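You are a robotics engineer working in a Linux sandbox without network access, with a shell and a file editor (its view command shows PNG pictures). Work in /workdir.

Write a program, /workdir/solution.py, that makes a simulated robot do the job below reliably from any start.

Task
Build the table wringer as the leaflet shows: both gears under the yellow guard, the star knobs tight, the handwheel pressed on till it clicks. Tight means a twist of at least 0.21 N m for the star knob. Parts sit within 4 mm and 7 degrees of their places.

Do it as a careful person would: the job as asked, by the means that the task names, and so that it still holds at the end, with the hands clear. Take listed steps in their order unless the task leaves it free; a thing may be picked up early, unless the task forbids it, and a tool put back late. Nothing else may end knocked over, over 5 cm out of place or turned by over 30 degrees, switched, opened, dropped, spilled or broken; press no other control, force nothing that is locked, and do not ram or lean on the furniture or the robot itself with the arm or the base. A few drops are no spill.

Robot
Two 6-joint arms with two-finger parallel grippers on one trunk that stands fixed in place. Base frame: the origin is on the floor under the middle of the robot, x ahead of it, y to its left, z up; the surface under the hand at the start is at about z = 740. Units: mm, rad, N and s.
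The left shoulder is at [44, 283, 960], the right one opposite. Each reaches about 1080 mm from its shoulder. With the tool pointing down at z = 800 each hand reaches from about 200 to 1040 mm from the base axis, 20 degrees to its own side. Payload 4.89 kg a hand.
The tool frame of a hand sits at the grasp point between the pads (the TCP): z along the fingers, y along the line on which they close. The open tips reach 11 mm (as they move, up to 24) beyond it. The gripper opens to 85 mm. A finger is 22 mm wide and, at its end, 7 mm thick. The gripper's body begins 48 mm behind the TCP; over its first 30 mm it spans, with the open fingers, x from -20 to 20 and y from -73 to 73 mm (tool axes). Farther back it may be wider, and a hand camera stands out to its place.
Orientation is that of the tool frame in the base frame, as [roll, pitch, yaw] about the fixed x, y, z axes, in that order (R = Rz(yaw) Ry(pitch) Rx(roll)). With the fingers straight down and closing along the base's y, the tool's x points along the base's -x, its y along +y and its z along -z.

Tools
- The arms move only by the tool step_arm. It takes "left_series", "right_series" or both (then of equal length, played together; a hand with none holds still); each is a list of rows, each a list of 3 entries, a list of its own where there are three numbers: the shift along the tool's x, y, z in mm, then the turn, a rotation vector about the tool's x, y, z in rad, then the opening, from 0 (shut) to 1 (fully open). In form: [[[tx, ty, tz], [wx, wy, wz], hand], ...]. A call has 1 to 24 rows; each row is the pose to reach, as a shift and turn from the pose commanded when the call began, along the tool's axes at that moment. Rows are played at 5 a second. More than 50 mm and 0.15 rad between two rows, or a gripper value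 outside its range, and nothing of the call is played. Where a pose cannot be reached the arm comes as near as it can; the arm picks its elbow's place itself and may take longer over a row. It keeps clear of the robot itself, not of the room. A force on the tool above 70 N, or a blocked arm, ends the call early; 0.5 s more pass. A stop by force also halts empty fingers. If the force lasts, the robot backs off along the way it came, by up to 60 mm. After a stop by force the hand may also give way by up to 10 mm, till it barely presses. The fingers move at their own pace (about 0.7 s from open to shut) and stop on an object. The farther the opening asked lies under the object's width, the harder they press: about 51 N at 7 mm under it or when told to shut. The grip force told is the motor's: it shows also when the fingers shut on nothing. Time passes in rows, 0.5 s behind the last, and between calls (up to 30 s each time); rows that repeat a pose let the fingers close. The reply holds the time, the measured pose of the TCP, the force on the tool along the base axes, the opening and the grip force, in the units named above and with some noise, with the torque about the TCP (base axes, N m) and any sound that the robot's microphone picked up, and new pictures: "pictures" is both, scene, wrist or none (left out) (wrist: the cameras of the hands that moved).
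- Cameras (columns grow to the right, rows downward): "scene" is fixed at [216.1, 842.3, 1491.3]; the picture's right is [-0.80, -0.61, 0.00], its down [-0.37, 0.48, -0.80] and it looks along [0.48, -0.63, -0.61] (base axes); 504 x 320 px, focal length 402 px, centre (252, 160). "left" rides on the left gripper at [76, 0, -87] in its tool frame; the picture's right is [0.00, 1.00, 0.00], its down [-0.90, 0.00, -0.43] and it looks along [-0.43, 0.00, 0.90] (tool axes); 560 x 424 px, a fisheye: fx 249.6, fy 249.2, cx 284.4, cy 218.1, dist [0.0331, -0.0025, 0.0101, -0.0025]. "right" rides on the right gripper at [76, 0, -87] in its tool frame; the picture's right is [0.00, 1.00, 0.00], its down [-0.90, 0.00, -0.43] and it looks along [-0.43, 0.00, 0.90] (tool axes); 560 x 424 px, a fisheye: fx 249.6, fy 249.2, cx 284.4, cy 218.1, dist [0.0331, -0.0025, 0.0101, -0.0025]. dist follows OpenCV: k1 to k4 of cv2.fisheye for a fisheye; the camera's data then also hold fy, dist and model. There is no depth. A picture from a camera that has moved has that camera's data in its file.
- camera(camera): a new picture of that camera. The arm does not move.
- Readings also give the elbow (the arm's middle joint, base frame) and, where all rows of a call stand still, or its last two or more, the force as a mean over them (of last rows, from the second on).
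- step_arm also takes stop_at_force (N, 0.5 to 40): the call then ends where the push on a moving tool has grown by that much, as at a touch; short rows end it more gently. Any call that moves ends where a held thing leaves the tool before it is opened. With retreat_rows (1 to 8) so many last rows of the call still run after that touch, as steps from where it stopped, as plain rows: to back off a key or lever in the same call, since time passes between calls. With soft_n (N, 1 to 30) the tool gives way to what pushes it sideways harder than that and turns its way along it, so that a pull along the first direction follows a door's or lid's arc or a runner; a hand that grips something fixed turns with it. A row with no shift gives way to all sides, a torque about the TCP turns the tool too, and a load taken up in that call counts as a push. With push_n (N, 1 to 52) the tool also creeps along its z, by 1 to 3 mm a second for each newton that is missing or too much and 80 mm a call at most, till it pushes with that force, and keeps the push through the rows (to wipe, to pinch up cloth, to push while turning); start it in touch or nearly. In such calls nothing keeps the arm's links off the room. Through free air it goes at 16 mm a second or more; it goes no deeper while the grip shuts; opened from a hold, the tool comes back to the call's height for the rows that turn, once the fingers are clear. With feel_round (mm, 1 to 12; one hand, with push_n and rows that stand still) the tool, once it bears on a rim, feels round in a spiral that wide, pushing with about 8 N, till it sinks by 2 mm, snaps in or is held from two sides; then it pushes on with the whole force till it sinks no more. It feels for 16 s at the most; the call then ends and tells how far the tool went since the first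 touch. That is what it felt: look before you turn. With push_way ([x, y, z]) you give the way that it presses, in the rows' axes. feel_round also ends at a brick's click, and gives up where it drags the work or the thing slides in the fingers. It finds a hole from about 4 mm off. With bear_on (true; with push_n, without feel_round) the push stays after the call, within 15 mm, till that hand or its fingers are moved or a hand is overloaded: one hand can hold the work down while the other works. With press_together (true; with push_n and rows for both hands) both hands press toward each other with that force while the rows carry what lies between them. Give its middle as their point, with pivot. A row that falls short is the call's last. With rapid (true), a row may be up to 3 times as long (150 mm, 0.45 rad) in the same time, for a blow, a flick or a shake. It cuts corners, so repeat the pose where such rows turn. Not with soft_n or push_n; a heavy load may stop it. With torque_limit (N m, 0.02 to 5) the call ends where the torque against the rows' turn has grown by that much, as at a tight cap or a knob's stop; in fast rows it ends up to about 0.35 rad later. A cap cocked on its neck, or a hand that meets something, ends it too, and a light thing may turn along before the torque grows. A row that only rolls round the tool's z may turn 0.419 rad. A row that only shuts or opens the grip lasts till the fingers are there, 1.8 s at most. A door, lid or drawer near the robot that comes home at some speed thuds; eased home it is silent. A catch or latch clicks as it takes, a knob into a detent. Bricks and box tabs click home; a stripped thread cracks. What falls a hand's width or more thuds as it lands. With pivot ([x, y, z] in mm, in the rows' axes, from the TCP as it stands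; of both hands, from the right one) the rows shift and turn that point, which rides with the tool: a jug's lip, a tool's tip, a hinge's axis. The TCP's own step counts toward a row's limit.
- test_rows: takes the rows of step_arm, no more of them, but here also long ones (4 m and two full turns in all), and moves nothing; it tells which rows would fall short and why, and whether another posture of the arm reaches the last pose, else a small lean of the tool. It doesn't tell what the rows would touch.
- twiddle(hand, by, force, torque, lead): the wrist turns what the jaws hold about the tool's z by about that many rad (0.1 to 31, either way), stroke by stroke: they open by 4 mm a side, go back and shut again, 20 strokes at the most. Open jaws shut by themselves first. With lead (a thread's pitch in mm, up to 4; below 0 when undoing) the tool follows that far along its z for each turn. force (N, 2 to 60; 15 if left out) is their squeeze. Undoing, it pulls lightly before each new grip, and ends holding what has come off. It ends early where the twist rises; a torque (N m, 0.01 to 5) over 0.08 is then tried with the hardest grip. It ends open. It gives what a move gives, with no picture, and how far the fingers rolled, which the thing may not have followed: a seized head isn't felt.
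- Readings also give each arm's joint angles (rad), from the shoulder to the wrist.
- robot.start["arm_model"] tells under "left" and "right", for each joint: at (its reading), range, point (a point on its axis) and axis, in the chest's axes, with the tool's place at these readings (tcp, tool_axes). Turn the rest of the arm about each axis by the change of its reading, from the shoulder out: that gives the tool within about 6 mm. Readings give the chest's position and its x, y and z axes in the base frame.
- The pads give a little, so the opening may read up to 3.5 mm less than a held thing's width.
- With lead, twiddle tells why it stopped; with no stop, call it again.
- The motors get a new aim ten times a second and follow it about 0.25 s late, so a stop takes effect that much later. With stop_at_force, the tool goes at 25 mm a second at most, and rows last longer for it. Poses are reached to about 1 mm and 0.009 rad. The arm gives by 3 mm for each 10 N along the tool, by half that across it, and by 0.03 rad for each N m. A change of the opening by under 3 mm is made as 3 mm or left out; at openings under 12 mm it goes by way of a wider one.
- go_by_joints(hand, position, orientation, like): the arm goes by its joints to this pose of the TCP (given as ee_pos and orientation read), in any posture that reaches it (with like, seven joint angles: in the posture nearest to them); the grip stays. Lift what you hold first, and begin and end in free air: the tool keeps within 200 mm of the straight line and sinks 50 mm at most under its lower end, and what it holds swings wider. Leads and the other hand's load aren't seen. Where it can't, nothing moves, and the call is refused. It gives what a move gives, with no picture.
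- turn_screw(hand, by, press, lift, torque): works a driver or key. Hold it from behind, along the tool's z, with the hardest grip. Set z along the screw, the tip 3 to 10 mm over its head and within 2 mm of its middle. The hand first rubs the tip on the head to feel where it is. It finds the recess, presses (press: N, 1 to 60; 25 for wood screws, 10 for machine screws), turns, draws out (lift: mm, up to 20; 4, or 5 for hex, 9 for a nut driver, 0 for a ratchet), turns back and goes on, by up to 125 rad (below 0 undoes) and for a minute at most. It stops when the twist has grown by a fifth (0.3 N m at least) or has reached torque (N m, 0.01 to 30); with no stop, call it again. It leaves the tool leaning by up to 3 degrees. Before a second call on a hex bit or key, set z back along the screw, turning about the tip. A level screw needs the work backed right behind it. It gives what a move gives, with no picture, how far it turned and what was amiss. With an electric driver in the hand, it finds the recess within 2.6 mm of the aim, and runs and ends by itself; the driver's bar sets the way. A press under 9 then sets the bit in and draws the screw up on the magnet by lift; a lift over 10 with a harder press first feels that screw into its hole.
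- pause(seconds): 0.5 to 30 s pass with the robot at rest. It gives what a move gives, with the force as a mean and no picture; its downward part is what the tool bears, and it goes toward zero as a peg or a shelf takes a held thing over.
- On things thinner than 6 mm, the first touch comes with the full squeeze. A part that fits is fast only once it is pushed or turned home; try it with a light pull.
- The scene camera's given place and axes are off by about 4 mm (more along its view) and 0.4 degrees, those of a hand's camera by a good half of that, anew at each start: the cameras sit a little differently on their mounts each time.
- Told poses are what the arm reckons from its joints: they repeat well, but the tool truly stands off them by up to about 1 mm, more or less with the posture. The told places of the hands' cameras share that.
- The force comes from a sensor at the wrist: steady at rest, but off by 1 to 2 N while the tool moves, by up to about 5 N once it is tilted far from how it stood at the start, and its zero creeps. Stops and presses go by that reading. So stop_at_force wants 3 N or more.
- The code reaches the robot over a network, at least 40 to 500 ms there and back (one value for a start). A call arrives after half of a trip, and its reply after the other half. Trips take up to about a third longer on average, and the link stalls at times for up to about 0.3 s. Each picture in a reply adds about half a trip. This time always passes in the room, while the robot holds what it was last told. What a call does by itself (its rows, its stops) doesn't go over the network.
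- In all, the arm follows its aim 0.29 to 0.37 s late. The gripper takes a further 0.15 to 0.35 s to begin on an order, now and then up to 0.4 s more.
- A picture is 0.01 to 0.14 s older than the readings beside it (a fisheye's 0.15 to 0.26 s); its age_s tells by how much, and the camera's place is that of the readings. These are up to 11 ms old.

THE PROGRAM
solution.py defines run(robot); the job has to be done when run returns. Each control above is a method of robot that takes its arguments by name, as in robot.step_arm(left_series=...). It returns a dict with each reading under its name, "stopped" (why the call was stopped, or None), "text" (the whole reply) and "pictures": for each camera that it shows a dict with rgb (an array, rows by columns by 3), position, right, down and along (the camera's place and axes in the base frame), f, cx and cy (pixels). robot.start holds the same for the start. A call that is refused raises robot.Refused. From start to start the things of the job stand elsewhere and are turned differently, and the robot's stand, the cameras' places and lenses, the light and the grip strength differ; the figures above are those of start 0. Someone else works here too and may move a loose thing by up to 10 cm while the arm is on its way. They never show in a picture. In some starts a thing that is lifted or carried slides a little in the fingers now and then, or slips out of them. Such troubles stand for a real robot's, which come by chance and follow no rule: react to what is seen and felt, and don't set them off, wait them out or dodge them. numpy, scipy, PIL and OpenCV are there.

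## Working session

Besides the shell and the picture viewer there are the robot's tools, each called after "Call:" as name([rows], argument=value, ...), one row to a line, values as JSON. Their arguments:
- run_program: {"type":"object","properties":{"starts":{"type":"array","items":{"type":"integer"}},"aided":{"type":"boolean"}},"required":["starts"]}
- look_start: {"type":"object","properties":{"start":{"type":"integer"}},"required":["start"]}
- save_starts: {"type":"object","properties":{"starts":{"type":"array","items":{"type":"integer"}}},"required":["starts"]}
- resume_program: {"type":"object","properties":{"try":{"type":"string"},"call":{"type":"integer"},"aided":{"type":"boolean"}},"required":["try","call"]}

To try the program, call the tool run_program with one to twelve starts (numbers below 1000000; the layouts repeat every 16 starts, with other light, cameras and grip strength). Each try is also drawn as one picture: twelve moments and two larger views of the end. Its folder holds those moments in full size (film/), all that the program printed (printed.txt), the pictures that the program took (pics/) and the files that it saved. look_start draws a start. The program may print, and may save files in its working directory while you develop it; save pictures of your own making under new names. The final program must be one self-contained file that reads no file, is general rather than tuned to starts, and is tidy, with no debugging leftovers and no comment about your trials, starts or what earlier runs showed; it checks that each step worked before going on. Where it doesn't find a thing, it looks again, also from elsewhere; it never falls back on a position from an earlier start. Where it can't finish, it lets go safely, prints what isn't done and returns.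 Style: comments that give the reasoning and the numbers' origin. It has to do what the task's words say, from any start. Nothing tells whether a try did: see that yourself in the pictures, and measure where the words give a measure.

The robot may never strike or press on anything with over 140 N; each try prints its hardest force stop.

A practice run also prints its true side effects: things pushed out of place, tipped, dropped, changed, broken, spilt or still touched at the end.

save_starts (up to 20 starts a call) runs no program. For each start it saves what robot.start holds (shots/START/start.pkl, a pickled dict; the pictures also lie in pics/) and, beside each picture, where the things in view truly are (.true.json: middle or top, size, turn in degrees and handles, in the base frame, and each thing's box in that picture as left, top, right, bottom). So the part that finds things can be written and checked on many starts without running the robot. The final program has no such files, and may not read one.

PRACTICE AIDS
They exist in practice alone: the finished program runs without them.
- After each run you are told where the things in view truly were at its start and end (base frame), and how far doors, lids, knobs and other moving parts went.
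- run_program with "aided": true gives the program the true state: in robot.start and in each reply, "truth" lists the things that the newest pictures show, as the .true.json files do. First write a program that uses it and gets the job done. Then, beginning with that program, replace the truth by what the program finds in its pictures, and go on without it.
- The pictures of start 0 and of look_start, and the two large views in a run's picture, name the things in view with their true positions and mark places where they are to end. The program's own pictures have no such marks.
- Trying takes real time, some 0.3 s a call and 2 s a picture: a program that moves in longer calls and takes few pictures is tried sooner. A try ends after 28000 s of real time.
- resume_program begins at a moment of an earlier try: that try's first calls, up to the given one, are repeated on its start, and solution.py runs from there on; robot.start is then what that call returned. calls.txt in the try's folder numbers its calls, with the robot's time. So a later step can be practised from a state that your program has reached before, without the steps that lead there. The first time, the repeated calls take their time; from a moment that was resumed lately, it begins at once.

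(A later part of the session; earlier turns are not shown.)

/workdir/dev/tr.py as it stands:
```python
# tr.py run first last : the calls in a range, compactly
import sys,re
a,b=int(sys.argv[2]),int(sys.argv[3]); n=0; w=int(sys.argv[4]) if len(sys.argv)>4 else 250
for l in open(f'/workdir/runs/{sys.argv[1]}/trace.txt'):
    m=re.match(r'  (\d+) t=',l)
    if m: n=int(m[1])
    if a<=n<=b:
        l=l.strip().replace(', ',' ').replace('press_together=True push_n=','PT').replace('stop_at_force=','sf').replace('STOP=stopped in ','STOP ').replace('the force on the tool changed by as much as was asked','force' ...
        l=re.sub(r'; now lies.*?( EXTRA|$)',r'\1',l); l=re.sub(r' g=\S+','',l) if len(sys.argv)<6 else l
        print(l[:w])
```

View /workdir/view/a.png

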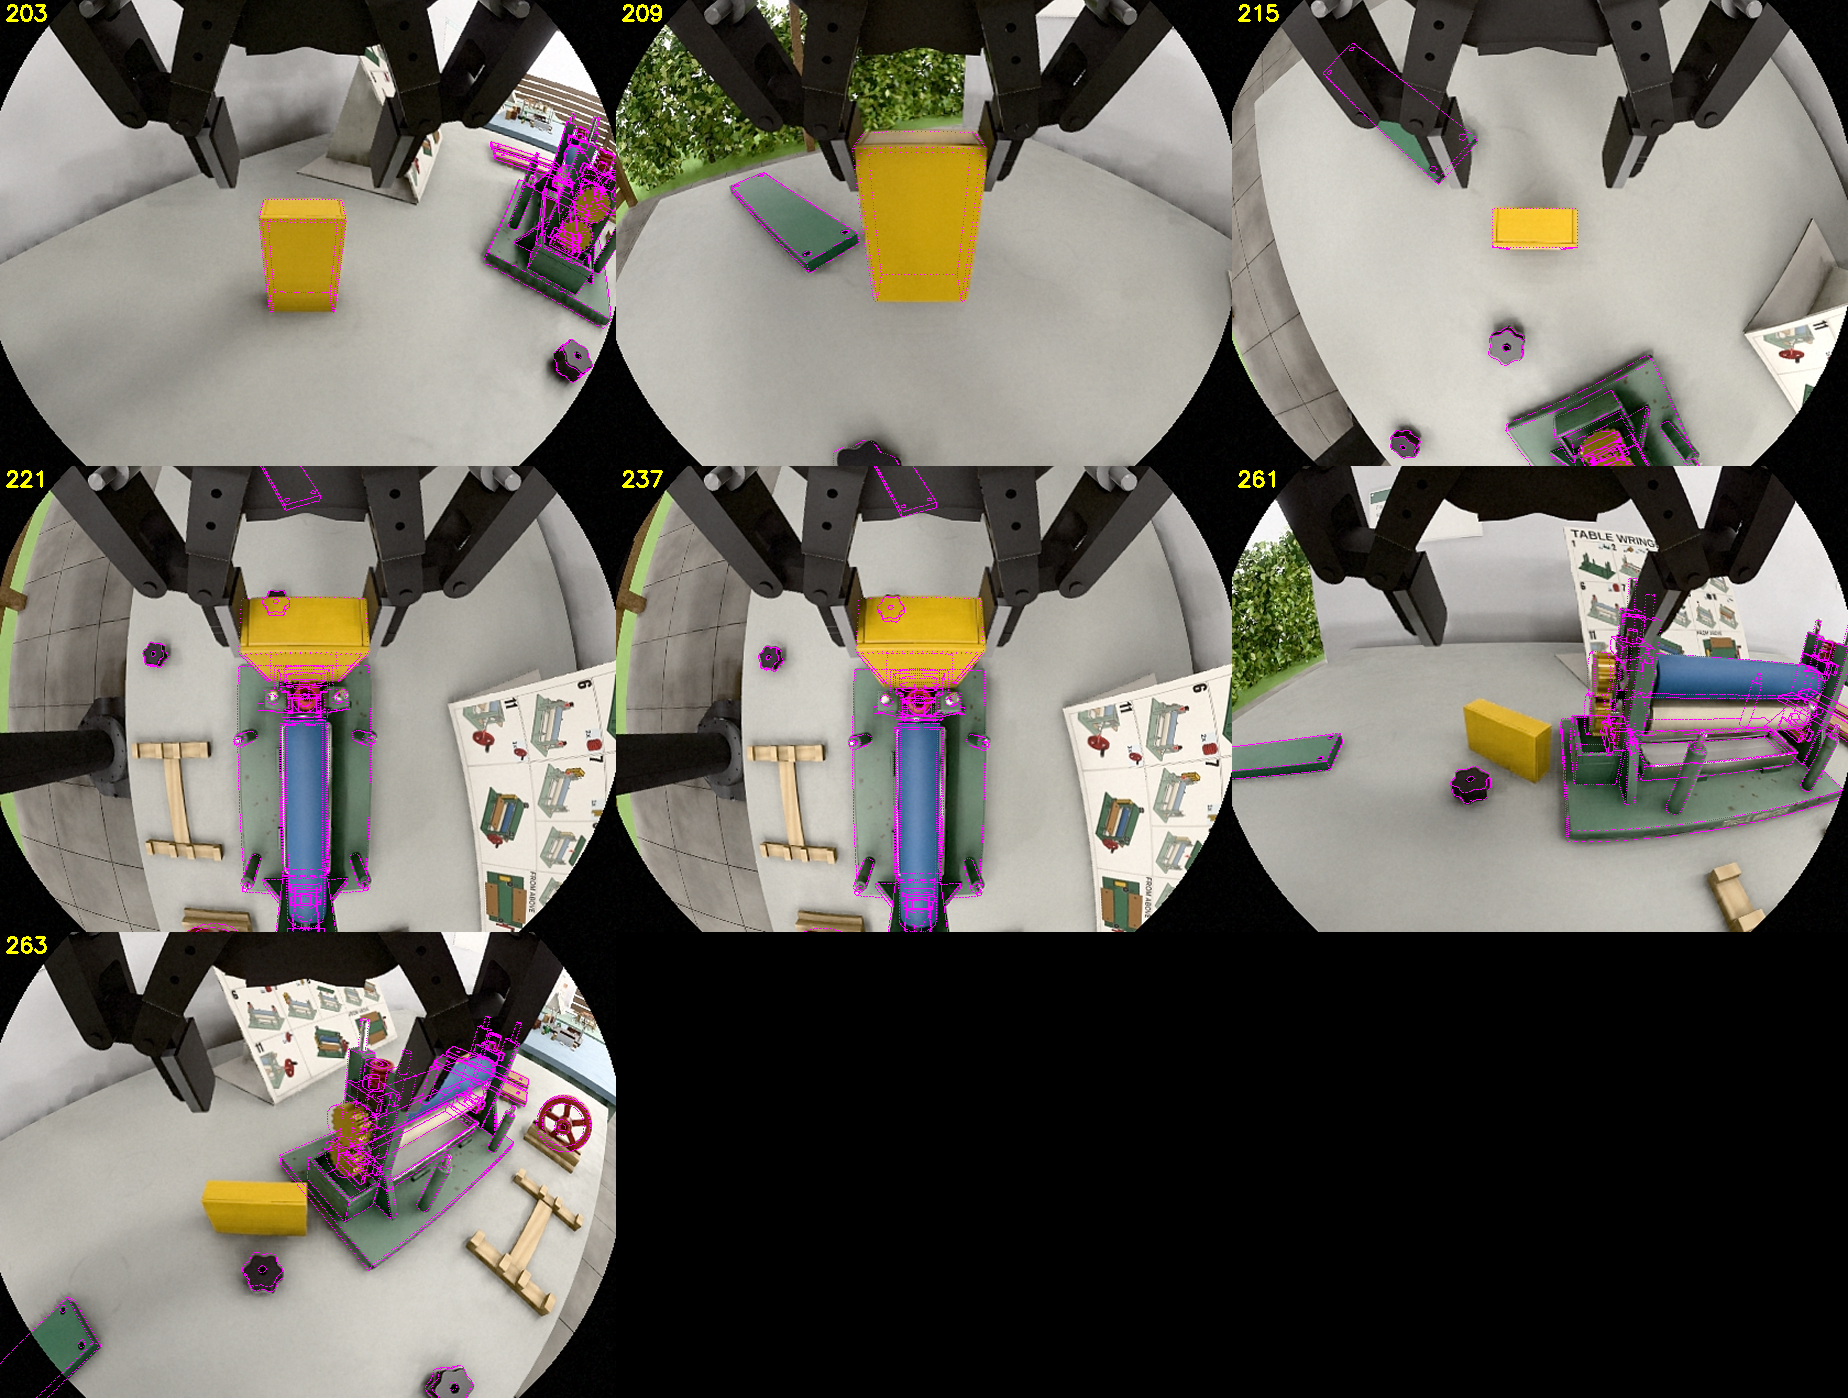

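```bash
cd /workdir/runs; ls; grep -l "left the tool" */*.txt; grep -h "left the tool" */trace.txt | cut -c1-250; ls 025_start0; head -5 025_start0/calls.txt; tail -30 025_start0/printed.txt
```

```text
002_start5
003_start0
004_start13
005_start13
006_start13
007_start13
008_start13
009_start13
010_start13
011_start13
012_start13
013_start13
014_start13
015_start13
016_start13
017_start13
018_start13
019_start13
020_start13
021_start13
022_start13
023_start16
023_start17
023_start18
023_start19
023_start20
023_start21
023_start22
023_start23
024_start24
024_start25
024_start26
024_start27
024_start28
024_start29
024_start30
024_start31
025_start0
025_start13
025_start2
025_start5
015_start13/printed.txt
015_start13/trace.txt
021_start13/printed.txt
021_start13/trace.txt
025_start0/trace.txt
025_start2/trace.txt
411 t=848.4 step_arm {'left_series': 9} p=[789.2, 306.6, 925.3] f=[-0.7, 0.5, 3.8] m=[-0.03, -0.05, -0.02] o=44.8 g=0.1 stop=stopped in row 9 (left hand): the held thing left the tool; the commanded pose is now the measured one {}
434 t=893.2 step_arm {'right_series': 8, 'torque_limit': 0.45, 'rapid': True} p=[840.8, -136.2, 938.4] f=[-0.8, -0.4, 0.4] m=[0.07, -0.11, 0.13] o=19.7 g=0.1 stop=stopped in row 8 (right hand): the held thing left the tool; the commanded pose is now 
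  245 t=509.6 lower<free_hands l2 p=[887.9, 339.0, 839.5] f=[0.8, -0.4, 0.9] o=44.4 g=0.3 STOP=stopped in row 2 (left hand): the held thing left the tool; the commanded pose is now the measured one
  112 t=254.7 take<take l3 p=[718.1, -3.9, 819.2] f=[0.3, -1.2, -0.3] o=28.0 g=0.0 STOP=stopped in row 3 (left hand): the held thing left the tool; the commanded pose is now the measured one
calls.txt
film
film.png
pics
printed.txt
solution.py
state0.pkl
state111.pkl
state127.pkl
state142.pkl
state156.pkl
state171.pkl
state187.pkl
state201.pkl
state46.pkl
state57.pkl
state81.pkl
state96.pkl
trace.txt
views.pkl
1 2.1 s step_arm
2 4.8 s step_arm
3 4.8 s camera
4 7.3 s step_arm
5 7.4 s camera
Trouble: the guard does not go in
Trouble: no guard was found
Trouble: no guard was found
Trouble: no guard was found
Trouble: no guard was found
Not done: guard call 388
jobs done 11 of 19
```

```bash
cd /workdir/dev; python tr.py 025_start2 44 160 200
```

```text
44 t=106.8 bring_frame<attempt l12 r12 p=[785.3 127.5 806.9] f=[7.0 -8.1 -0.5] o=13.6 p=[780.0 -33.4 802.6] f=[-9.7 -7.5 -1.9] o=13.6
45 t=108.7 bring_frame<attempt l1 r1 p=[785.2 127.4 807.0] f=[-0.1 0.5 0.1] o=35.2 p=[778.0 -32.2 802.0] f=[-6.1 1.9 -0.3] o=34.4
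46 t=110.0 bring_frame<attempt l3 r3 p=[771.0 135.3 858.6] f=[0.1 1.2 -0.2] o=35.2 p=[771.9 -35.7 857.2] f=[0.4 0.2 -0.4] o=34.7
FIT sight_frame frame [47 48] 0.19 d=[-2.1 1.1 0.4 0.0 -0.0 -1.8]
TROUBLE the frame is not where it was
49 t=113.6 travel<park l12 p=[521.6 500.5 1040.2] f=[0.4 -0.3 -0.5] o=35.2
50 t=117.4 travel<park r15 p=[520.8 -500.6 1038.3] f=[0.1 0.6 -0.3] o=34.7
51 t=119.9 travel<views_from l8 p=[831.1 480.1 1028.3] f=[-0.5 -0.5 -0.6] o=85.1
53 t=122.8 travel<views_from l9 p=[790.6 170.1 1030.0] f=[0.3 0.7 -0.8] o=85.1
55 t=125.8 travel<park l11 p=[521.3 500.8 1042.0] f=[0.8 -0.7 -0.2] o=85.1
56 t=128.2 travel<views_from r8 p=[829.9 -480.4 1030.2] f=[-0.5 0.0 -0.1] o=85.1
58 t=131.1 travel<views_from r9 p=[789.5 -170.3 1031.1] f=[-0.2 -0.3 -0.2] o=85.1
FOUND frame [847.0 31.0 739.0 0.0 0.0 80.1] views 4
STATION [847.0 31.0 739.0 0.0 0.0 80.1] -> [847.0 31.0 739.0 0.0 0.0 80.1] clear []
JOB 2 bronze block call 59 t 131.1 cpu 40
MOVE bronze block left cost 4.6 from [1040.3 159.9 739.2 -0.0 -0.0 58.6] to [827.2 -82.2 841.0 0.0 0.0 80.1] leans 30 30 skew 0
60 t=143.7 travel<park r11 p=[520.1 -500.9 1039.6] f=[-0.4 0.1 -0.1] o=85.1
61 t=148.5 travel<take l16 p=[1002.3 186.9 823.4] f=[-0.2 1.8 -0.1] o=35.2
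FIT take bronze block [62] 0.87 d=[2.1 1.1 -0.1 -0.0 0.0 0.7]
63 t=149.9 take<take l2 p=[1018.6 174.4 789.0] f=[-0.5 2.5 0.0] o=35.2
64 t=152.4 take<take l2 sf10 p=[1029.9 168.0 767.6] f=[0.0 2.1 -0.2] o=35.2
65 t=154.3 grip<take l1 p=[1030.1 167.6 768.1] f=[0.3 2.2 0.2] o=24.3
66 t=155.4 take<take l2 p=[1029.5 168.7 807.7] f=[-0.3 2.8 -1.8] o=24.3
67 t=159.1 travel<bring_over l14 p=[818.8 -70.2 934.0] f=[5.0 27.1 0.5] o=24.8
FIT sight_load bronze block [68] 0.71 d=[-0.0 -0.3 -0.1 -0.1 -0.0 0.0]
FIT sight_frame frame [68] 0.75 d=[-1.1 -1.0 -0.3 0.0 -0.0 -0.4]
69 t=160.4 slide_in<enter l1 p=[807.1 -90.2 935.5] f=[0.7 5.7 -1.3] o=24.3
70 t=161.3 slide_in<enter l1 p=[811.3 -81.5 930.1] f=[0.0 2.4 -1.0] o=24.3
71 t=163.0 slide_in<enter l6 sf10 p=[812.0 -80.9 918.6] f=[0.6 2.7 -0.2] o=24.3 STOP row 3 (left hand): force
72 t=175.4 push<slide_in l2 push_n=10 feel_round=4 p=[812.4 -87.6 842.6] f=[-0.6 2.7 0.1] o=24.3 STOP row 2 (left hand): it sank and bears again or is held from two sides; is now the measured one EXTR
SLIDE bronze block True [-6.6 -2.9 -29.0 -0.7 -0.0 0.5]
73 t=176.7 grip<let_go l1 p=[812.4 -87.6 842.7] f=[0.2 2.8 -0.1] o=36.5
74 t=178.2 let_go<insert l4 p=[780.2 -81.8 897.8] f=[0.7 2.2 -0.8] o=36.0
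FIT check_seat bronze block [75] 0.37 d=[-2.1 0.1 -0.0 -0.0 -0.1 -0.1]
TRUTH bronze bearing block [-6.78  0.04  1.32] tilt 0
JOB 3 bronze block call 75 t 178.2 cpu 41
MOVE bronze block left cost 4.2 from [773.9 237.3 739.9 -0.0 -0.0 33.4] to [868.5 143.0 840.7 0.0 0.0 79.7] leans 0 0 skew 0
76 t=181.5 travel<take l10 p=[774.3 237.5 832.8] f=[1.0 -1.0 0.5] o=36.5
FIT take bronze block [77] 0.84 d=[1.2 0.7 -0.0 -0.0 0.0 0.6]
78 t=183.0 take<take l3 p=[774.4 238.6 792.0] f=[0.6 -0.1 0.2] o=36.5
79 t=184.7 take<take l2 sf10 p=[774.8 238.5 766.6] f=[0.7 -0.2 0.4] o=36.5
80 t=186.8 grip<take l1 p=[774.7 238.5 766.8] f=[0.5 0.4 0.2] o=24.3
81 t=188.1 take<take l3 p=[774.7 238.4 806.1] f=[0.1 -0.1 -1.2] o=24.3
82 t=190.4 travel<bring_over l7 p=[868.5 141.3 930.7] f=[0.1 -2.6 -1.6] o=24.3
FIT sight_load bronze block [83] 0.75 d=[0.1 0.0 -0.6 1.2 -0.0 -0.1]
FIT sight_frame frame [83] 0.52 d=[-3.4 -0.6 1.8 0.0 0.0 -1.1]
84 t=191.7 slide_in<enter l1 p=[870.4 140.6 934.7] f=[-0.1 -0.3 -1.1] o=24.3
85 t=192.6 slide_in<enter l1 p=[870.2 138.7 927.7] f=[0.5 0.6 -0.1] o=24.3
86 t=194.2 slide_in<enter l6 sf10 p=[870.3 139.0 916.5] f=[0.1 0.2 1.0] o=24.3 STOP row 3 (left hand): force
87 t=205.1 push<slide_in l2 push_n=10 feel_round=4 p=[870.7 135.9 836.2] f=[0.7 0.2 -0.5] o=24.3 EXTRA={'the left tool went since the first touch': [0.5 -2.9 -80.4]}
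SLIDE bronze block True [-2.9 -0.6 -33.7 0.9 -0.4 -0.5]
88 t=206.6 grip<let_go l1 p=[870.7 135.9 836.2] f=[0.7 0.2 0.8] o=36.5
89 t=208.1 let_go<insert l4 p=[869.8 135.0 901.4] f=[0.0 0.0 -0.5] o=36.5
FIT check_seat bronze block [90] 0.22 d=[-1.0 0.3 -0.0 -0.0 -0.0 -0.1]
TRUTH bronze bearing block [-2.98 -1.   -0.37] tilt 0
JOB 4 drip pan call 90 t 208.1 cpu 42
MOVE drip pan left cost 2.9 from [966.0 271.0 738.6 0.0 0.0 157.7] to [847.8 26.4 754.4 0.0 0.1 78.6] leans 10 10 skew 0
91 t=214.2 travel<take l20 p=[922.1 214.4 897.5] f=[-0.2 0.4 0.4] o=67.2
92 t=217.5 travel<take l13 p=[953.6 276.1 826.7] f=[-0.2 0.7 0.5] o=67.2
FIT take drip pan [93] 0.73 d=[-1.6 -2.9 -0.3 0.0 0.0 1.0]
94 t=219.0 take<take l3 p=[961.8 275.7 787.9] f=[0.3 0.7 0.4] o=67.2
95 t=220.7 take<take l2 sf10 p=[966.7 273.8 763.2] f=[-0.6 0.8 0.2] o=67.2
96 t=222.8 grip<take l1 p=[966.6 273.8 763.3] f=[-0.6 0.3 1.4] o=56.0
97 t=223.9 take<take l2 p=[967.2 274.2 803.1] f=[0.5 0.3 -1.7] o=56.0
98 t=230.9 travel<bring_over l20 p=[730.2 52.6 869.8] f=[0.4 -0.5 0.0] o=56.0
FIT sight_load drip pan [99] 0.71 d=[-0.3 0.1 -0.9 0.0 0.1 0.2]
FIT sight_frame frame [99] 0.71 d=[-3.5 -1.1 -1.0 0.0 0.0 0.0]
100 t=233.4 slide_in<enter l7 p=[848.4 25.0 869.4] f=[-0.5 -0.1 -1.2] o=56.0
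101 t=234.3 slide_in<enter l1 p=[849.0 25.7 863.8] f=[-0.3 -0.8 -0.1] o=56.0
102 t=238.4 slide_in<enter l9 sf10 p=[848.6 24.6 777.9] f=[-0.6 -1.0 -0.1] o=56.0
SLIDE drip pan True [-0.6 0.2 -1.4 0.3 0.2 -0.2]
103 t=239.7 grip<let_go l1 p=[848.6 24.6 777.9] f=[0.0 -0.6 0.7] o=68.0
104 t=241.2 let_go<insert l4 p=[851.5 35.7 841.6] f=[0.3 -0.3 0.0] o=68.0
FIT check_seat drip pan [105] 0.69 d=[-0.4 0.2 -2.0 0.1 -0.2 -0.2]
TRUTH drip pan [-0.82  0.04  0.54] tilt 0
JOB 5 cream roller call 105 t 241.2 cpu 46
MOVE cream roller left cost 0.2 from [714.6 -4.6 765.0 0.0 0.0 -85.1] to [848.3 22.8 804.5 -6.3 -5.0 78.4] leans 15 22 skew 0
106 t=246.3 travel<take l20 p=[756.6 7.0 869.1] f=[-0.2 -1.2 0.1] o=47.2
107 t=248.2 travel<take l6 p=[734.8 -4.0 841.3] f=[0.6 -1.0 -0.1] o=47.2
FIT take cream roller [108] 0.82 d=[0.0 -0.3 0.1 0.0 0.0 -0.4]
109 t=249.6 take<take l2 p=[724.8 -3.8 802.5] f=[0.9 -0.8 -0.2] o=47.2
110 t=251.2 take<take l2 sf10 p=[718.5 -4.3 779.3] f=[0.5 -1.5 0.5] o=47.2
111 t=253.3 grip<take l1 p=[718.5 -4.2 779.4] f=[0.7 -1.4 0.0] o=35.5
112 t=254.7 take<take l3 p=[718.1 -3.9 819.2] f=[0.3 -1.2 -0.3] o=28.0 STOP row 3 (left hand): the held thing left the tool; is now the measured one
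TROUBLE the cream roller did not come up with the hand
113 t=258.7 travel<park l16 p=[519.7 499.7 1040.4] f=[0.1 -0.9 -0.6] o=28.0
114 t=261.2 travel<views_from l8 p=[830.1 477.9 1029.7] f=[-0.7 -0.1 -0.8] o=85.1
116 t=264.0 travel<views_from l9 p=[789.0 170.0 1030.7] f=[0.1 0.1 -0.4] o=85.1
118 t=267.1 travel<park l11 p=[520.5 500.9 1041.6] f=[0.7 0.6 -0.4] o=85.1
119 t=270.3 travel<views_from r8 p=[830.5 -480.5 1029.9] f=[-0.5 0.3 -0.4] o=85.1
121 t=273.0 travel<views_from r9 p=[789.6 -169.3 1029.1] f=[-0.1 0.7 0.2] o=85.1
MOVE cream roller left cost 0.2 from [713.5 -5.7 764.9 0.0 0.0 -86.2] to [848.6 22.2 803.9 -6.2 -5.1 78.5] leans 15 22 skew 0
123 t=278.8 travel<park r11 p=[520.8 -499.8 1038.6] f=[0.1 0.2 0.4] o=85.1
124 t=282.8 travel<take l16 p=[731.7 -4.9 838.7] f=[0.1 -0.8 -0.3] o=47.2
FIT take cream roller [125] 0.85 d=[-1.0 -0.7 0.0 0.0 0.0 -0.3]
126 t=284.1 take<take l2 p=[722.9 -3.5 803.5] f=[0.8 -1.3 0.2] o=47.2
127 t=285.8 take<take l2 sf10 p=[716.3 -5.2 778.6] f=[1.4 -1.1 -0.6] o=47.2
128 t=287.9 grip<take l1 p=[716.4 -5.1 778.7] f=[0.9 -1.6 0.1] o=35.5
129 t=289.2 take<take l3 p=[716.8 -4.6 818.3] f=[0.5 -0.7 -5.2] o=35.5
130 t=294.9 travel<bring_over l20 p=[755.1 15.7 980.5] f=[-0.3 0.7 -4.9] o=35.5
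131 t=299.0 travel<bring_over l17 p=[844.1 24.3 951.0] f=[0.1 2.1 -4.9] o=35.5
FIT sight_load cream roller [132] 0.81 d=[0.8 -0.1 0.3 -0.0 0.0 -0.3]
FIT sight_frame frame [132] 0.76 d=[0.7 -0.1 -0.3 -0.0 0.0 -0.1]
133 t=300.3 slide_in<enter l1 p=[842.5 23.9 951.9] f=[0.2 2.4 -5.6] o=35.5
134 t=301.2 slide_in<enter l1 p=[843.8 24.5 945.4] f=[0.0 2.4 -4.5] o=35.5
135 t=304.2 slide_in<enter l14 sf10 p=[843.7 23.6 899.9] f=[-1.3 1.3 -5.0] o=36.0 STOP row 7 (left hand): force
136 t=312.1 push<slide_in l2 push_n=10 feel_round=4 p=[843.7 23.7 877.0] f=[0.3 3.3 -1.9] o=35.5 STOP row 2 (left hand): it sank and bears again or is held from two sides; is now the measured one EXTR
137 t=313.4 slide_in<enter l7 sf10 p=[843.7 24.0 873.7] f=[-1.1 2.7 -5.1] o=36.0 STOP row 2 (left hand): force
138 t=322.5 push<slide_in l2 push_n=10 feel_round=4 p=[843.6 25.5 836.6] f=[1.2 2.6 -2.7] o=35.5 STOP row 2 (left hand): it sank and bears again or is held from two sides; is now the measured one EXTR
139 t=323.9 slide_in<enter l3 sf10 p=[844.4 25.8 835.0] f=[1.0 2.4 -2.5] o=35.5 STOP row 3 (left hand): force
140 t=330.1 push<slide_in l2 push_n=10 feel_round=4 p=[843.5 25.9 828.8] f=[0.9 1.9 -3.5] o=35.5 STOP row 2 (left hand): it sank and bears again or is held from two sides; is now the measured one EXTR
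141 t=331.4 slide_in<enter l2 sf10 p=[843.7 25.9 826.5] f=[-0.1 2.6 -3.0] o=35.5 STOP row 2 (left hand): force
142 t=336.0 push<slide_in l2 push_n=10 feel_round=4 p=[843.6 24.9 816.0] f=[0.2 1.9 -1.2] o=35.5 STOP row 2 (left hand): it sank and bears again or is held from two sides; is now the measured one EXTR
SLIDE cream roller True [1.2 -0.1 -0.4 -1.3 -0.4 0.0]
143 t=337.3 grip<let_go l1 p=[843.6 24.9 816.1] f=[0.2 2.4 0.2] o=48.0
144 t=338.8 let_go<insert l4 p=[818.0 29.6 874.8] f=[0.3 2.1 -0.2] o=48.0
FIT check_seat cream roller [145] 0.86 d=[0.6 -1.0 -1.0 0.0 0.4 -0.1]
TRUTH cream roller [-1.18 -0.88  0.42] tilt 90
JOB 6 blue roller call 145 t 338.8 cpu 50
MOVE blue roller left cost 0.3 from [650.2 -9.8 764.9 -0.0 -0.0 -85.6] to [848.9 22.9 839.6 -6.3 -5.1 78.4] leans 0 7 skew 0
146 t=343.8 travel<take l20 p=[696.0 -3.9 848.9] f=[0.1 0.5 -0.4] o=48.0
147 t=345.9 travel<take l7 p=[650.2 -9.8 843.7] f=[0.7 0.0 0.0] o=48.0
FIT take blue roller [148] 0.79 d=[-0.7 -0.7 -0.1 0.0 0.0 -0.3]
149 t=347.2 take<take l2 p=[649.5 -9.0 804.6] f=[0.1 0.1 0.4] o=48.0
150 t=348.9 take<take l2 sf10 p=[650.1 -8.9 779.0] f=[0.8 0.2 0.4] o=48.0
151 t=350.9 grip<take l1 p=[650.1 -8.8 779.0] f=[0.8 0.0 0.2] o=35.5
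152 t=352.2 take<take l3 p=[649.4 -9.2 818.8] f=[0.4 -0.5 -5.5] o=35.5
153 t=358.3 travel<bring_over l20 p=[720.6 -0.2 981.5] f=[-0.2 0.3 -4.9] o=35.5
154 t=363.0 travel<bring_over l20 p=[811.3 18.2 989.5] f=[0.1 0.7 -4.5] o=35.5
155 t=365.2 travel<bring_over l7 p=[846.7 23.3 953.4] f=[0.7 0.2 -4.1] o=35.5
FIT sight_load blue roller [156] 0.90 d=[0.1 -0.2 -0.6 -0.0 0.1 0.1]
FIT sight_frame frame [156] 0.83 d=[-0.2 0.0 0.0 -0.0 0.0 0.1]
157 t=366.5 slide_in<enter l1 p=[847.3 23.2 954.7] f=[0.8 0.6 -4.6] o=35.5
158 t=367.4 slide_in<enter l1 p=[846.5 22.4 948.0] f=[0.5 0.7 -4.1] o=35.5
159 t=370.6 slide_in<enter l10 sf10 p=[846.4 22.5 897.4] f=[-1.9 -0.1 -4.8] o=36.0 STOP row 7 (left hand): force
160 t=375.8 push<slide_in l2 push_n=10 feel_round=4 p=[846.6 21.8 878.1] f=[0.6 0.3 -0.4] o=35.5 STOP row 2 (left hand): it sank and bears again or is held from two sides; is now the measured one EXTR
```

```bash
cd /workdir/runs; grep -n -B12 -A3 "left the tool" 015_start13/trace.txt | cut -c1-220; cd ../dev; python tr.py 025_start2 36 46 260;  python tr.py 025_start13 76 86 260; python tr.py 025_start0 46 57 260
```

```text
3-399 t=824.8 step_arm {'left_series': 3} p=[850.6, -25.0, 933.5] f=[0.3, 0.6, 1.3] m=[-0.05, 0.02, 0.02] o=70.7 g=0.1 stop=None {}
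4-400 t=826.4 step_arm {'left_series': 1, 'stop_at_force': 10} p=[850.4, -31.6, 914.9] f=[0.5, 0.5, 1.1] m=[-0.05, 0.04, 0.01] o=70.7 g=0.1 stop=None {}
5-401 t=828.1 step_arm {'left_series': 1} p=[851.4, -31.8, 915.5] f=[2.5, 1.1, 3.0] m=[0.15, -0.04, -0.08] o=58.1 g=46.8 stop=None {}
6-402 t=829.2 step_arm {'left_series': 1} p=[851.3, -31.7, 915.4] f=[8.5, -10.2, 2.6] m=[-0.12, 0.07, 0.31] o=58.1 g=46.7 stop=None {}
7-403 t=830.2 step_arm {'left_series': 1} p=[851.3, -31.6, 915.5] f=[13.8, -22.9, 2.3] m=[-0.08, -0.14, 0.2] o=58.1 g=46.6 stop=None {}
8-404 t=831.5 step_arm {'left_series': 2} p=[849.3, -24.4, 915.2] f=[8.7, -30.3, 1.6] m=[-0.31, 0.6, -0.08] o=58.1 g=46.9 stop=None {}
9-405 t=832.7 step_arm {'left_series': 2} p=[848.0, -6.0, 915.4] f=[1.2, -31.8, 2.9] m=[-0.29, -0.06, -0.06] o=58.1 g=46.9 stop=None {}
10-406 t=834.6 step_arm {'left_series': 5} p=[847.8, 33.3, 915.5] f=[-1.0, -32.2, 4.0] m=[-0.34, 0.04, -0.18] o=58.1 g=46.9 stop=None {}
11-407 t=837.3 step_arm {'left_series': 9} p=[848.5, 113.7, 915.5] f=[0.5, -31.0, 3.9] m=[-0.28, 0.19, -0.36] o=58.1 g=46.6 stop=None {}
12-408 t=839.9 step_arm {'left_series': 9} p=[849.3, 203.7, 915.5] f=[-0.5, -32.2, 5.6] m=[-0.32, 0.44, -0.4] o=58.1 g=46.4 stop=None {}
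13-409 t=842.6 step_arm {'left_series': 9} p=[850.2, 283.6, 915.4] f=[3.3, -31.4, 0.9] m=[-0.7, -0.11, 0.21] o=58.1 g=47.3 stop=None {}
14-410 t=845.3 step_arm {'left_series': 9} p=[805.2, 298.8, 915.0] f=[8.7, -19.1, 3.0] m=[0.03, 0.3, 1.16] o=59.7 g=47.0 stop=None {}
15:411 t=848.4 step_arm {'left_series': 9} p=[789.2, 306.6, 925.3] f=[-0.7, 0.5, 3.8] m=[-0.03, -0.05, -0.02] o=44.8 g=0.1 stop=stopped in row 9 (left hand): the held thing left the tool; the commanded pose is now the me
16-412 t=849.8 step_arm {'left_series': 1} p=[789.3, 306.6, 924.3] f=[0.4, -0.2, 0.9] m=[0.02, 0.0, -0.01] o=70.7 g=0.1 stop=None {}
17-413 t=851.5 step_arm {'left_series': 4} p=[802.8, 323.7, 986.0] f=[0.3, -0.1, 0.4] m=[0.01, 0.0, -0.02] o=70.7 g=0.1 stop=None {}
18-414 t=851.5 camera {'camera': 'left'}  stop=None {}
36 t=68.3 travel<views_from l11 p=[809.9 65.2 965.4] f=[-1.2 -0.5 1.3] o=85.1
FIT calibrate frame [27 29 31 33 35 37] 0.69 d=[0.6 1.1 -0.1 0.1 -0.0 -0.0]
FIT calibrate frame [27 29 31 33 35 37] 0.71 d=[-0.1 0.1 0.1 0.0 -0.0 -0.0]
FOUND blue roller [652.5 -10.3 765.3 -0.0 -0.0 -84.6] views 16
FOUND cream roller [716.0 -4.1 765.1 0.0 0.0 -84.7] views 16
FOUND feed board [896.0 -314.7 751.1 0.0 0.1 -2.8] views 16
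FOUND feed board [891.5 -404.1 751.2 0.0 0.0 -2.7] views 16
FOUND handwheel [684.5 -217.6 792.2 -0.0 -0.0 -93.7] views 16
FOUND top bar [933.5 473.2 739.4 0.0 0.0 -0.2] views 16
FOUND guard [711.1 309.9 739.7 0.0 -0.0 23.4] views 16
FOUND spring [724.5 233.1 739.8 0.0 -0.0 1.8] views 16
FOUND spring [648.4 187.4 739.8 0.0 -0.0 29.8] views 16
FOUND bronze block [774.6 237.5 740.2 -0.0 0.0 34.6] views 16
FOUND bronze block [1040.1 160.9 739.5 0.0 -0.0 59.0] views 16
FOUND black block [749.2 -344.4 739.6 0.0 0.0 33.5] views 16
FOUND black block [809.6 -477.3 739.7 0.0 -0.0 17.3] views 16
FOUND star knob [654.2 383.4 739.8 0.0 -0.0 16.6] views 16
FOUND star knob [799.7 309.0 739.8 -0.0 0.0 15.8] views 16
FOUND drip pan [967.7 270.2 739.3 0.0 0.0 159.0] views 16
JOB 1 placing the frame call 37 t 68.3 cpu 28
STATION [861.1 -59.7 737.9 0.1 0.1 84.7] -> [850.0 50.0 740.0 0.0 0.0 90.0] clear []
38 t=95.8 travel<bring_frame l9 p=[791.1 33.0 856.0] f=[0.3 1.5 0.0] o=35.5
39 t=98.9 travel<bring_frame r12 p=[774.8 -137.4 854.5] f=[0.1 -0.4 -0.4] o=35.5
FIT sight_frame frame [40 41] 0.54 d=[-0.3 -0.9 -0.2 0.0 0.0 -0.1]
42 t=102.2 bring_frame<attempt l4 r4 sf12 p=[804.6 26.6 807.2] f=[-0.4 0.8 0.2] o=35.5 p=[788.9 -134.7 808.4] f=[-0.7 0.2 -0.4] o=35.5
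43 t=103.7 bring_frame<attempt l1 r1 p=[804.7 26.6 806.9] f=[-0.5 1.6 0.6] o=14.1 p=[789.0 -135.0 808.2] f=[0.4 -1.3 -0.4] o=14.1
44 t=106.8 bring_frame<attempt l12 r12 p=[785.3 127.5 806.9] f=[7.0 -8.1 -0.5] o=13.6 p=[780.0 -33.4 802.6] f=[-9.7 -7.5 -1.9] o=13.6
45 t=108.7 bring_frame<attempt l1 r1 p=[785.2 127.4 807.0] f=[-0.1 0.5 0.1] o=35.2 p=[778.0 -32.2 802.0] f=[-6.1 1.9 -0.3] o=34.4
46 t=110.0 bring_frame<attempt l3 r3 p=[771.0 135.3 858.6] f=[0.1 1.2 -0.2] o=35.2 p=[771.9 -35.7 857.2] f=[0.4 0.2 -0.4] o=34.7
FIT sight_frame frame [47 48] 0.19 d=[-2.1 1.1 0.4 0.0 -0.0 -1.8]
TROUBLE the frame is not where it was
76 t=191.9 travel<bring_frame r5 p=[777.1 -128.8 858.3] f=[-1.0 -0.2 0.2] o=35.6
FIT sight_frame frame [77 78] 0.63 d=[0.2 0.2 -0.7 -0.0 -0.0 0.1]
79 t=195.8 bring_frame<attempt l4 r4 sf12 p=[781.7 37.8 809.9] f=[0.0 0.1 0.4] o=35.6 p=[790.7 -123.4 809.1] f=[-0.8 0.0 0.1] o=35.6
80 t=197.4 bring_frame<attempt l1 r1 p=[781.6 37.8 809.7] f=[0.1 0.5 0.4] o=14.0 p=[790.6 -123.7 808.9] f=[0.1 -1.5 0.5] o=14.0
81 t=199.5 bring_frame<attempt l5 r5 p=[755.9 79.8 806.5] f=[8.3 -6.3 -1.2] o=13.5 p=[752.7 -84.1 806.8] f=[-5.6 -10.6 0.2] o=14.0
82 t=201.6 bring_frame<attempt l1 r1 p=[755.9 79.6 806.5] f=[0.2 -0.2 -0.3] o=35.1 p=[752.7 -84.3 806.9] f=[-0.2 -0.9 0.0] o=35.6
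83 t=203.0 bring_frame<attempt l3 r3 p=[741.9 86.2 858.2] f=[0.2 0.2 -0.4] o=35.1 p=[741.6 -85.3 858.3] f=[-0.8 -0.2 -0.2] o=35.6
FIT sight_frame frame [84 85] 0.61 d=[6.9 2.8 -0.3 0.0 -0.0 -3.7]
JOB 2 bronze block call 85 t 203.0 cpu 48
MOVE bronze block left cost 4.0 from [828.6 244.6 739.9 0.0 -0.0 139.0] to [830.1 107.9 841.7 -0.0 0.0 86.3] leans 10 10 skew 0
86 t=208.2 travel<park r13 p=[521.6 -499.7 1040.4] f=[-0.8 0.0 -0.4] o=35.6
47 t=110.7 travel<bring_frame l13 p=[810.3 121.6 858.8] f=[-0.6 -0.4 1.0] o=35.2
48 t=112.6 travel<bring_frame r6 p=[783.1 -47.5 861.1] f=[0.3 -0.1 -0.1] o=35.6
FIT sight_frame frame [49 50] 0.58 d=[-0.1 0.2 -1.7 -0.0 -0.0 -0.4]
51 t=115.7 bring_frame<attempt l4 r4 sf12 p=[822.7 115.9 811.0] f=[-0.7 -0.4 0.8] o=35.2 p=[793.7 -44.2 810.6] f=[1.0 -0.4 0.1] o=35.6
52 t=117.1 bring_frame<attempt l1 r1 p=[822.7 115.7 810.8] f=[-1.8 -0.6 1.9] o=14.0 p=[793.9 -44.6 810.5] f=[2.0 -1.5 -0.1] o=14.0
53 t=119.2 bring_frame<attempt l6 r6 p=[768.1 109.9 806.5] f=[14.9 5.9 -2.7] o=13.6 p=[764.6 -56.9 808.5] f=[1.5 -3.0 -0.9] o=14.0
54 t=120.6 bring_frame<attempt l1 r1 p=[764.0 106.7 810.5] f=[-0.1 -0.8 0.4] o=35.6 p=[763.9 -55.7 809.9] f=[0.4 -0.2 -0.5] o=35.6
55 t=121.8 bring_frame<attempt l3 r3 p=[752.2 111.3 858.4] f=[0.1 0.3 0.5] o=35.6 p=[752.0 -60.2 858.0] f=[1.2 -0.3 -0.8] o=35.6
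FIT sight_frame frame [56 57] 0.44 d=[1.3 5.6 0.6 0.0 -0.0 -1.0]
JOB 2 bronze block call 57 t 121.8 cpu 34
MOVE bronze block left cost 3.9 from [650.7 351.7 740.7 0.0 -0.0 91.6] to [837.6 138.7 842.5 -0.0 0.0 89.0] leans 10 10 skew 0
```

```bash
cd /workdir/dev; python tr.py 025_start2 160 330 170 | grep -v "travel\|let_go\|take<take\|grip<take\|stroke<\|tighten<"
```

```text
160 t=375.8 push<slide_in l2 push_n=10 feel_round=4 p=[846.6 21.8 878.1] f=[0.6 0.3 -0.4] o=35.5 STOP row 2 (left hand): it sank and bears again or is held from two sides
161 t=377.0 slide_in<enter l3 sf10 p=[846.6 21.8 878.0] f=[-0.4 0.2 -0.7] o=35.5 STOP row 2 (left hand): force
162 t=394.3 push<slide_in l2 push_n=10 feel_round=4 p=[847.6 27.7 869.8] f=[-0.8 1.2 5.3] o=35.5 EXTRA={'the left tool went since the first touch': [0.9 5.5 -8.0]}
163 t=395.8 slide_in<enter l2 sf10 p=[847.3 26.0 860.9] f=[-2.0 -0.5 -2.1] o=36.0 STOP row 2 (left hand): force
164 t=399.2 push<slide_in l2 push_n=10 feel_round=4 p=[847.0 25.2 855.3] f=[0.2 -0.2 -2.6] o=35.5 STOP row 2 (left hand): it sank and bears again or is held from two side
SLIDE blue roller True [0.4 -0.2 1.2 -0.9 7.9 0.3]
FIT check_seat blue roller [167] 0.90 d=[0.1 -0.2 -1.5 0.1 0.6 -0.1]
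TRUTH blue roller [-0.4  -0.52  0.39] tilt 90
JOB 7 black block call 167 t 402.0 cpu 52
MOVE black block right cost 1.1 from [749.2 -345.7 739.5 0.0 -0.0 32.7] to [826.1 -90.0 852.7 0.0 0.1 78.6] leans 10 10 skew 0
FIT take black block [170] 0.59 d=[0.7 1.2 -0.0 0.0 0.0 0.4]
FIT sight_load black block [176] 0.53 d=[0.5 -0.2 -0.2 0.1 -0.0 -0.0]
FIT sight_frame frame [176] 0.62 d=[0.3 -0.3 0.1 0.0 -0.0 -0.0]
177 t=419.7 slide_in<enter r1 p=[823.1 -89.9 956.9] f=[-0.5 0.2 -0.6] o=24.3
178 t=420.6 slide_in<enter r1 p=[822.4 -89.1 950.6] f=[-0.4 -0.3 0.7] o=24.3
179 t=423.9 slide_in<enter r7 sf10 p=[822.6 -89.5 886.2] f=[-0.8 0.8 0.5] o=24.3
SLIDE black block True [-0.2 0.2 -0.9 0.3 0.2 -0.2]
FIT check_seat black block [182] 0.81 d=[-0.9 -1.0 -0.7 -0.0 0.0 -0.1]
TRUTH black pressure block [-0.35  0.36  3.04] tilt 4
JOB 8 black block call 182 t 426.6 cpu 53
MOVE black block right cost 2.2 from [809.3 -478.7 739.4 0.0 -0.0 17.3] to [872.0 135.7 850.7 0.0 0.1 78.6] leans 40 40 skew 0
FIT take black block [184] 0.63 d=[1.4 0.8 -0.1 0.0 0.0 0.1]
FIT sight_load black block [191] 0.77 d=[-0.0 0.0 0.9 0.1 -0.0 -0.0]
FIT sight_frame frame [191] 0.65 d=[-0.7 -1.2 0.0 -0.0 -0.0 -0.2]
192 t=444.6 slide_in<enter r1 p=[857.0 137.9 955.3] f=[0.5 0.3 -0.3] o=24.3
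193 t=445.5 slide_in<enter r1 p=[856.8 137.9 950.1] f=[0.0 0.3 0.1] o=24.3
194 t=448.0 slide_in<enter r7 sf10 p=[855.9 138.7 914.9] f=[-1.4 1.1 0.4] o=24.3 STOP row 5 (right hand): force
195 t=453.1 push<slide_in r2 push_n=10 feel_round=4 p=[854.1 137.9 881.1] f=[0.6 0.5 1.0] o=24.3 STOP row 2 (right hand): it sank and bears again or is held from two side
SLIDE black block True [-0.7 1.6 -1.8 -2.2 -0.4 -0.5]
FIT check_seat black block [198] 0.89 d=[-0.5 -0.7 -0.4 -0.1 -0.0 -0.3]
TRUTH black pressure block [-0.19  2.45  1.06] tilt 3
JOB 9 spring call 198 t 455.9 cpu 54
MOVE spring right cost 1.7 from [648.1 186.4 739.7 0.0 -0.0 29.0] to [827.0 -90.6 867.7 -0.0 0.0 -26.6] leans 0 0 skew 0
FIT take spring [200] 0.84 d=[-0.3 -0.2 -0.0 0.0 -0.0 0.1]
FIT sight_load spring [206] 0.54 d=[0.0 0.1 0.2 0.1 -0.2 0.0]
FIT sight_frame frame [206] 0.58 d=[0.3 1.2 0.1 -0.0 -0.0 0.2]
207 t=474.8 slide_in<enter r1 p=[824.9 -90.6 953.9] f=[-0.5 0.4 -0.3] o=17.3
208 t=475.7 slide_in<enter r1 p=[823.9 -89.5 949.0] f=[-0.9 0.2 0.5] o=17.3
209 t=478.4 slide_in<enter r6 sf10 p=[825.6 -90.2 899.3] f=[-0.1 -0.3 4.0] o=17.3
SLIDE spring True [1.0 0.3 -0.1 0.4 -0.2 -0.4]
FIT check_seat spring [212] 0.65 d=[-1.0 -2.9 -0.1 0.1 -0.0 -0.0]
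TRUTH red spring [-1.32  2.12  2.5 ] tilt 6
JOB 10 spring call 212 t 481.2 cpu 59
MOVE spring left cost 1.7 from [724.2 232.3 739.6 0.0 -0.0 0.0] to [872.0 135.3 867.8 0.0 0.0 33.6] leans 10 10 skew 0
FIT take spring [215] 0.74 d=[-1.6 3.6 -0.0 0.0 0.0 -0.1]
FIT sight_load spring [221] 0.59 d=[-0.3 0.3 -0.3 0.3 0.3 -0.0]
FIT sight_frame frame [221] 0.76 d=[-0.5 1.1 -0.1 0.0 -0.0 -0.0]
222 t=499.1 slide_in<enter l3 p=[869.1 135.7 958.8] f=[0.6 -0.2 0.1] o=17.6
223 t=500.0 slide_in<enter l1 p=[869.0 135.8 952.2] f=[0.3 -1.0 0.2] o=17.6
224 t=502.7 slide_in<enter l6 sf10 p=[869.1 134.9 902.0] f=[2.9 0.4 1.4] o=17.3
SLIDE spring True [0.1 -0.7 -1.3 -0.2 -0.3 0.1]
FIT check_seat spring [227] 0.88 d=[-1.7 1.9 -0.7 -0.0 -0.0 0.0]
TRUTH red spring [-0.33  1.89  1.57] tilt 4
JOB 11 guard call 227 t 505.3 cpu 62
MOVE guard right cost 1.1 from [709.1 310.8 739.5 0.0 -0.0 24.8] to [819.9 -115.9 776.6 0.1 0.0 78.5] leans 30 30 skew 0
FIT take guard [231] 0.74 d=[1.8 -2.1 -0.2 0.0 0.0 -0.1]
FIT sight_load guard [237] 0.99 d=[1.3 0.4 -0.4 0.1 -0.3 -0.1]
FIT sight_frame frame [237] 0.60 d=[0.5 -1.5 -0.1 -0.0 -0.0 0.0]
238 t=529.2 slide_in<enter r1 p=[820.9 -123.1 967.8] f=[-0.4 -0.3 -0.3] o=52.0
239 t=530.1 slide_in<enter r1 p=[820.1 -123.9 962.7] f=[-0.6 -0.4 0.1] o=52.0
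240 t=534.9 slide_in<enter r11 sf10 p=[819.9 -123.5 863.6] f=[-1.0 -0.2 3.8] o=52.0
SLIDE guard True [-0.2 0.4 0.5 0.0 0.1 0.2]
FIT check_seat guard [243] 0.84 d=[-0.8 0.4 0.0 -0.2 0.0 -0.0]
TRUTH yellow gear guard [-0.41  0.52  1.01] tilt 0
JOB 12 top bar call 243 t 538.1 cpu 63
MOVE top bar left cost 1.2 from [932.9 473.2 738.7 0.0 -0.0 -0.4] to [849.6 22.5 888.5 -0.0 0.1 -101.4] leans 20 20 skew 0
FIT take top bar [246] 0.91 d=[1.2 0.9 0.1 -0.0 0.0 0.2]
FIT sight_load top bar [253] 0.95 d=[-0.0 -0.0 0.1 -0.1 0.1 0.3]
FIT sight_frame frame [253] 0.80 d=[-0.1 1.3 -0.6 0.0 -0.0 -0.1]
254 t=560.2 slide_in<enter l4 p=[848.9 27.8 953.3] f=[-0.6 -1.2 -2.1] o=57.9
255 t=561.1 slide_in<enter l1 p=[849.9 29.4 946.0] f=[-0.2 -0.3 -2.4] o=57.9
256 t=563.2 slide_in<enter l4 sf10 p=[850.3 29.1 913.9] f=[-0.1 -1.3 4.4] o=57.9
SLIDE top bar True [-0.3 0.5 1.3 0.1 -0.2 -0.2]
FIT check_seat top bar [259] 0.88 d=[-0.3 0.1 1.5 0.1 -0.1 -0.1]
TRUTH top bar [-0.41 -0.7   2.06] tilt 0
JOB 13 star knob call 259 t 567.6 cpu 64
MOVE star knob left cost 2.4 from [653.4 383.2 739.3 0.0 -0.0 15.1] to [804.4 -85.8 899.9 0.1 0.1 18.4] leans 10 10 skew 0
FIT take star knob [261] 0.67 d=[0.3 0.5 -0.1 0.0 0.0 1.0]
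FIT sight_load star knob [267] 0.64 d=[0.1 -0.1 -0.2 -0.0 0.3 0.0]
FIT sight_frame frame [267] 0.70 d=[-0.2 -0.4 0.1 -0.0 0.0 0.2]
268 t=587.5 slide_in<enter l1 p=[801.2 -87.4 961.4] f=[0.5 1.3 -0.2] o=31.7
269 t=588.4 slide_in<enter l1 p=[800.3 -87.7 954.6] f=[1.1 1.1 0.3] o=31.7
270 t=589.9 slide_in<enter l2 sf10 p=[800.2 -87.1 937.4] f=[-1.4 0.7 6.3] o=31.7
SLIDE star knob True [-0.7 0.5 1.2 -0.2 0.1 0.1]
271 t=591.6 push<fit_knob l5 push_n=6 p=[800.2 -87.1 937.4] f=[-1.5 1.2 6.4] o=31.7
311 t=702.9 grip<tighten l1 p=[800.0 -87.1 932.1] f=[2.4 0.2 -0.1] o=31.2 m=[0.2 0.19 0.02]
FIT check_seat star knob [320] 0.40 d=[-0.8 1.9 -0.5 0.0 0.0 0.0]
TRUTH star knob [0.17 0.09 1.71] tilt 0
JOB 14 star knob call 320 t 713.4 cpu 67
MOVE star knob left cost 2.1 from [799.4 308.6 739.3 -0.0 0.0 15.0] to [892.5 130.8 900.0 0.1 0.1 48.6] leans 10 10 skew 0
FIT take star knob [322] 0.62 d=[-0.1 0.8 -0.1 -0.0 0.0 1.4]
FIT sight_load star knob [328] 0.72 d=[0.3 -0.0 -0.7 0.2 0.6 -0.0]
FIT sight_frame frame [328] 0.75 d=[0.6 0.7 0.3 0.0 0.0 0.1]
329 t=728.2 slide_in<enter l1 p=[889.1 129.1 958.8] f=[0.7 0.7 -0.5] o=30.4
330 t=729.1 slide_in<enter l1 p=[887.3 129.4 954.5] f=[1.5 1.0 -0.4] o=30.4
```

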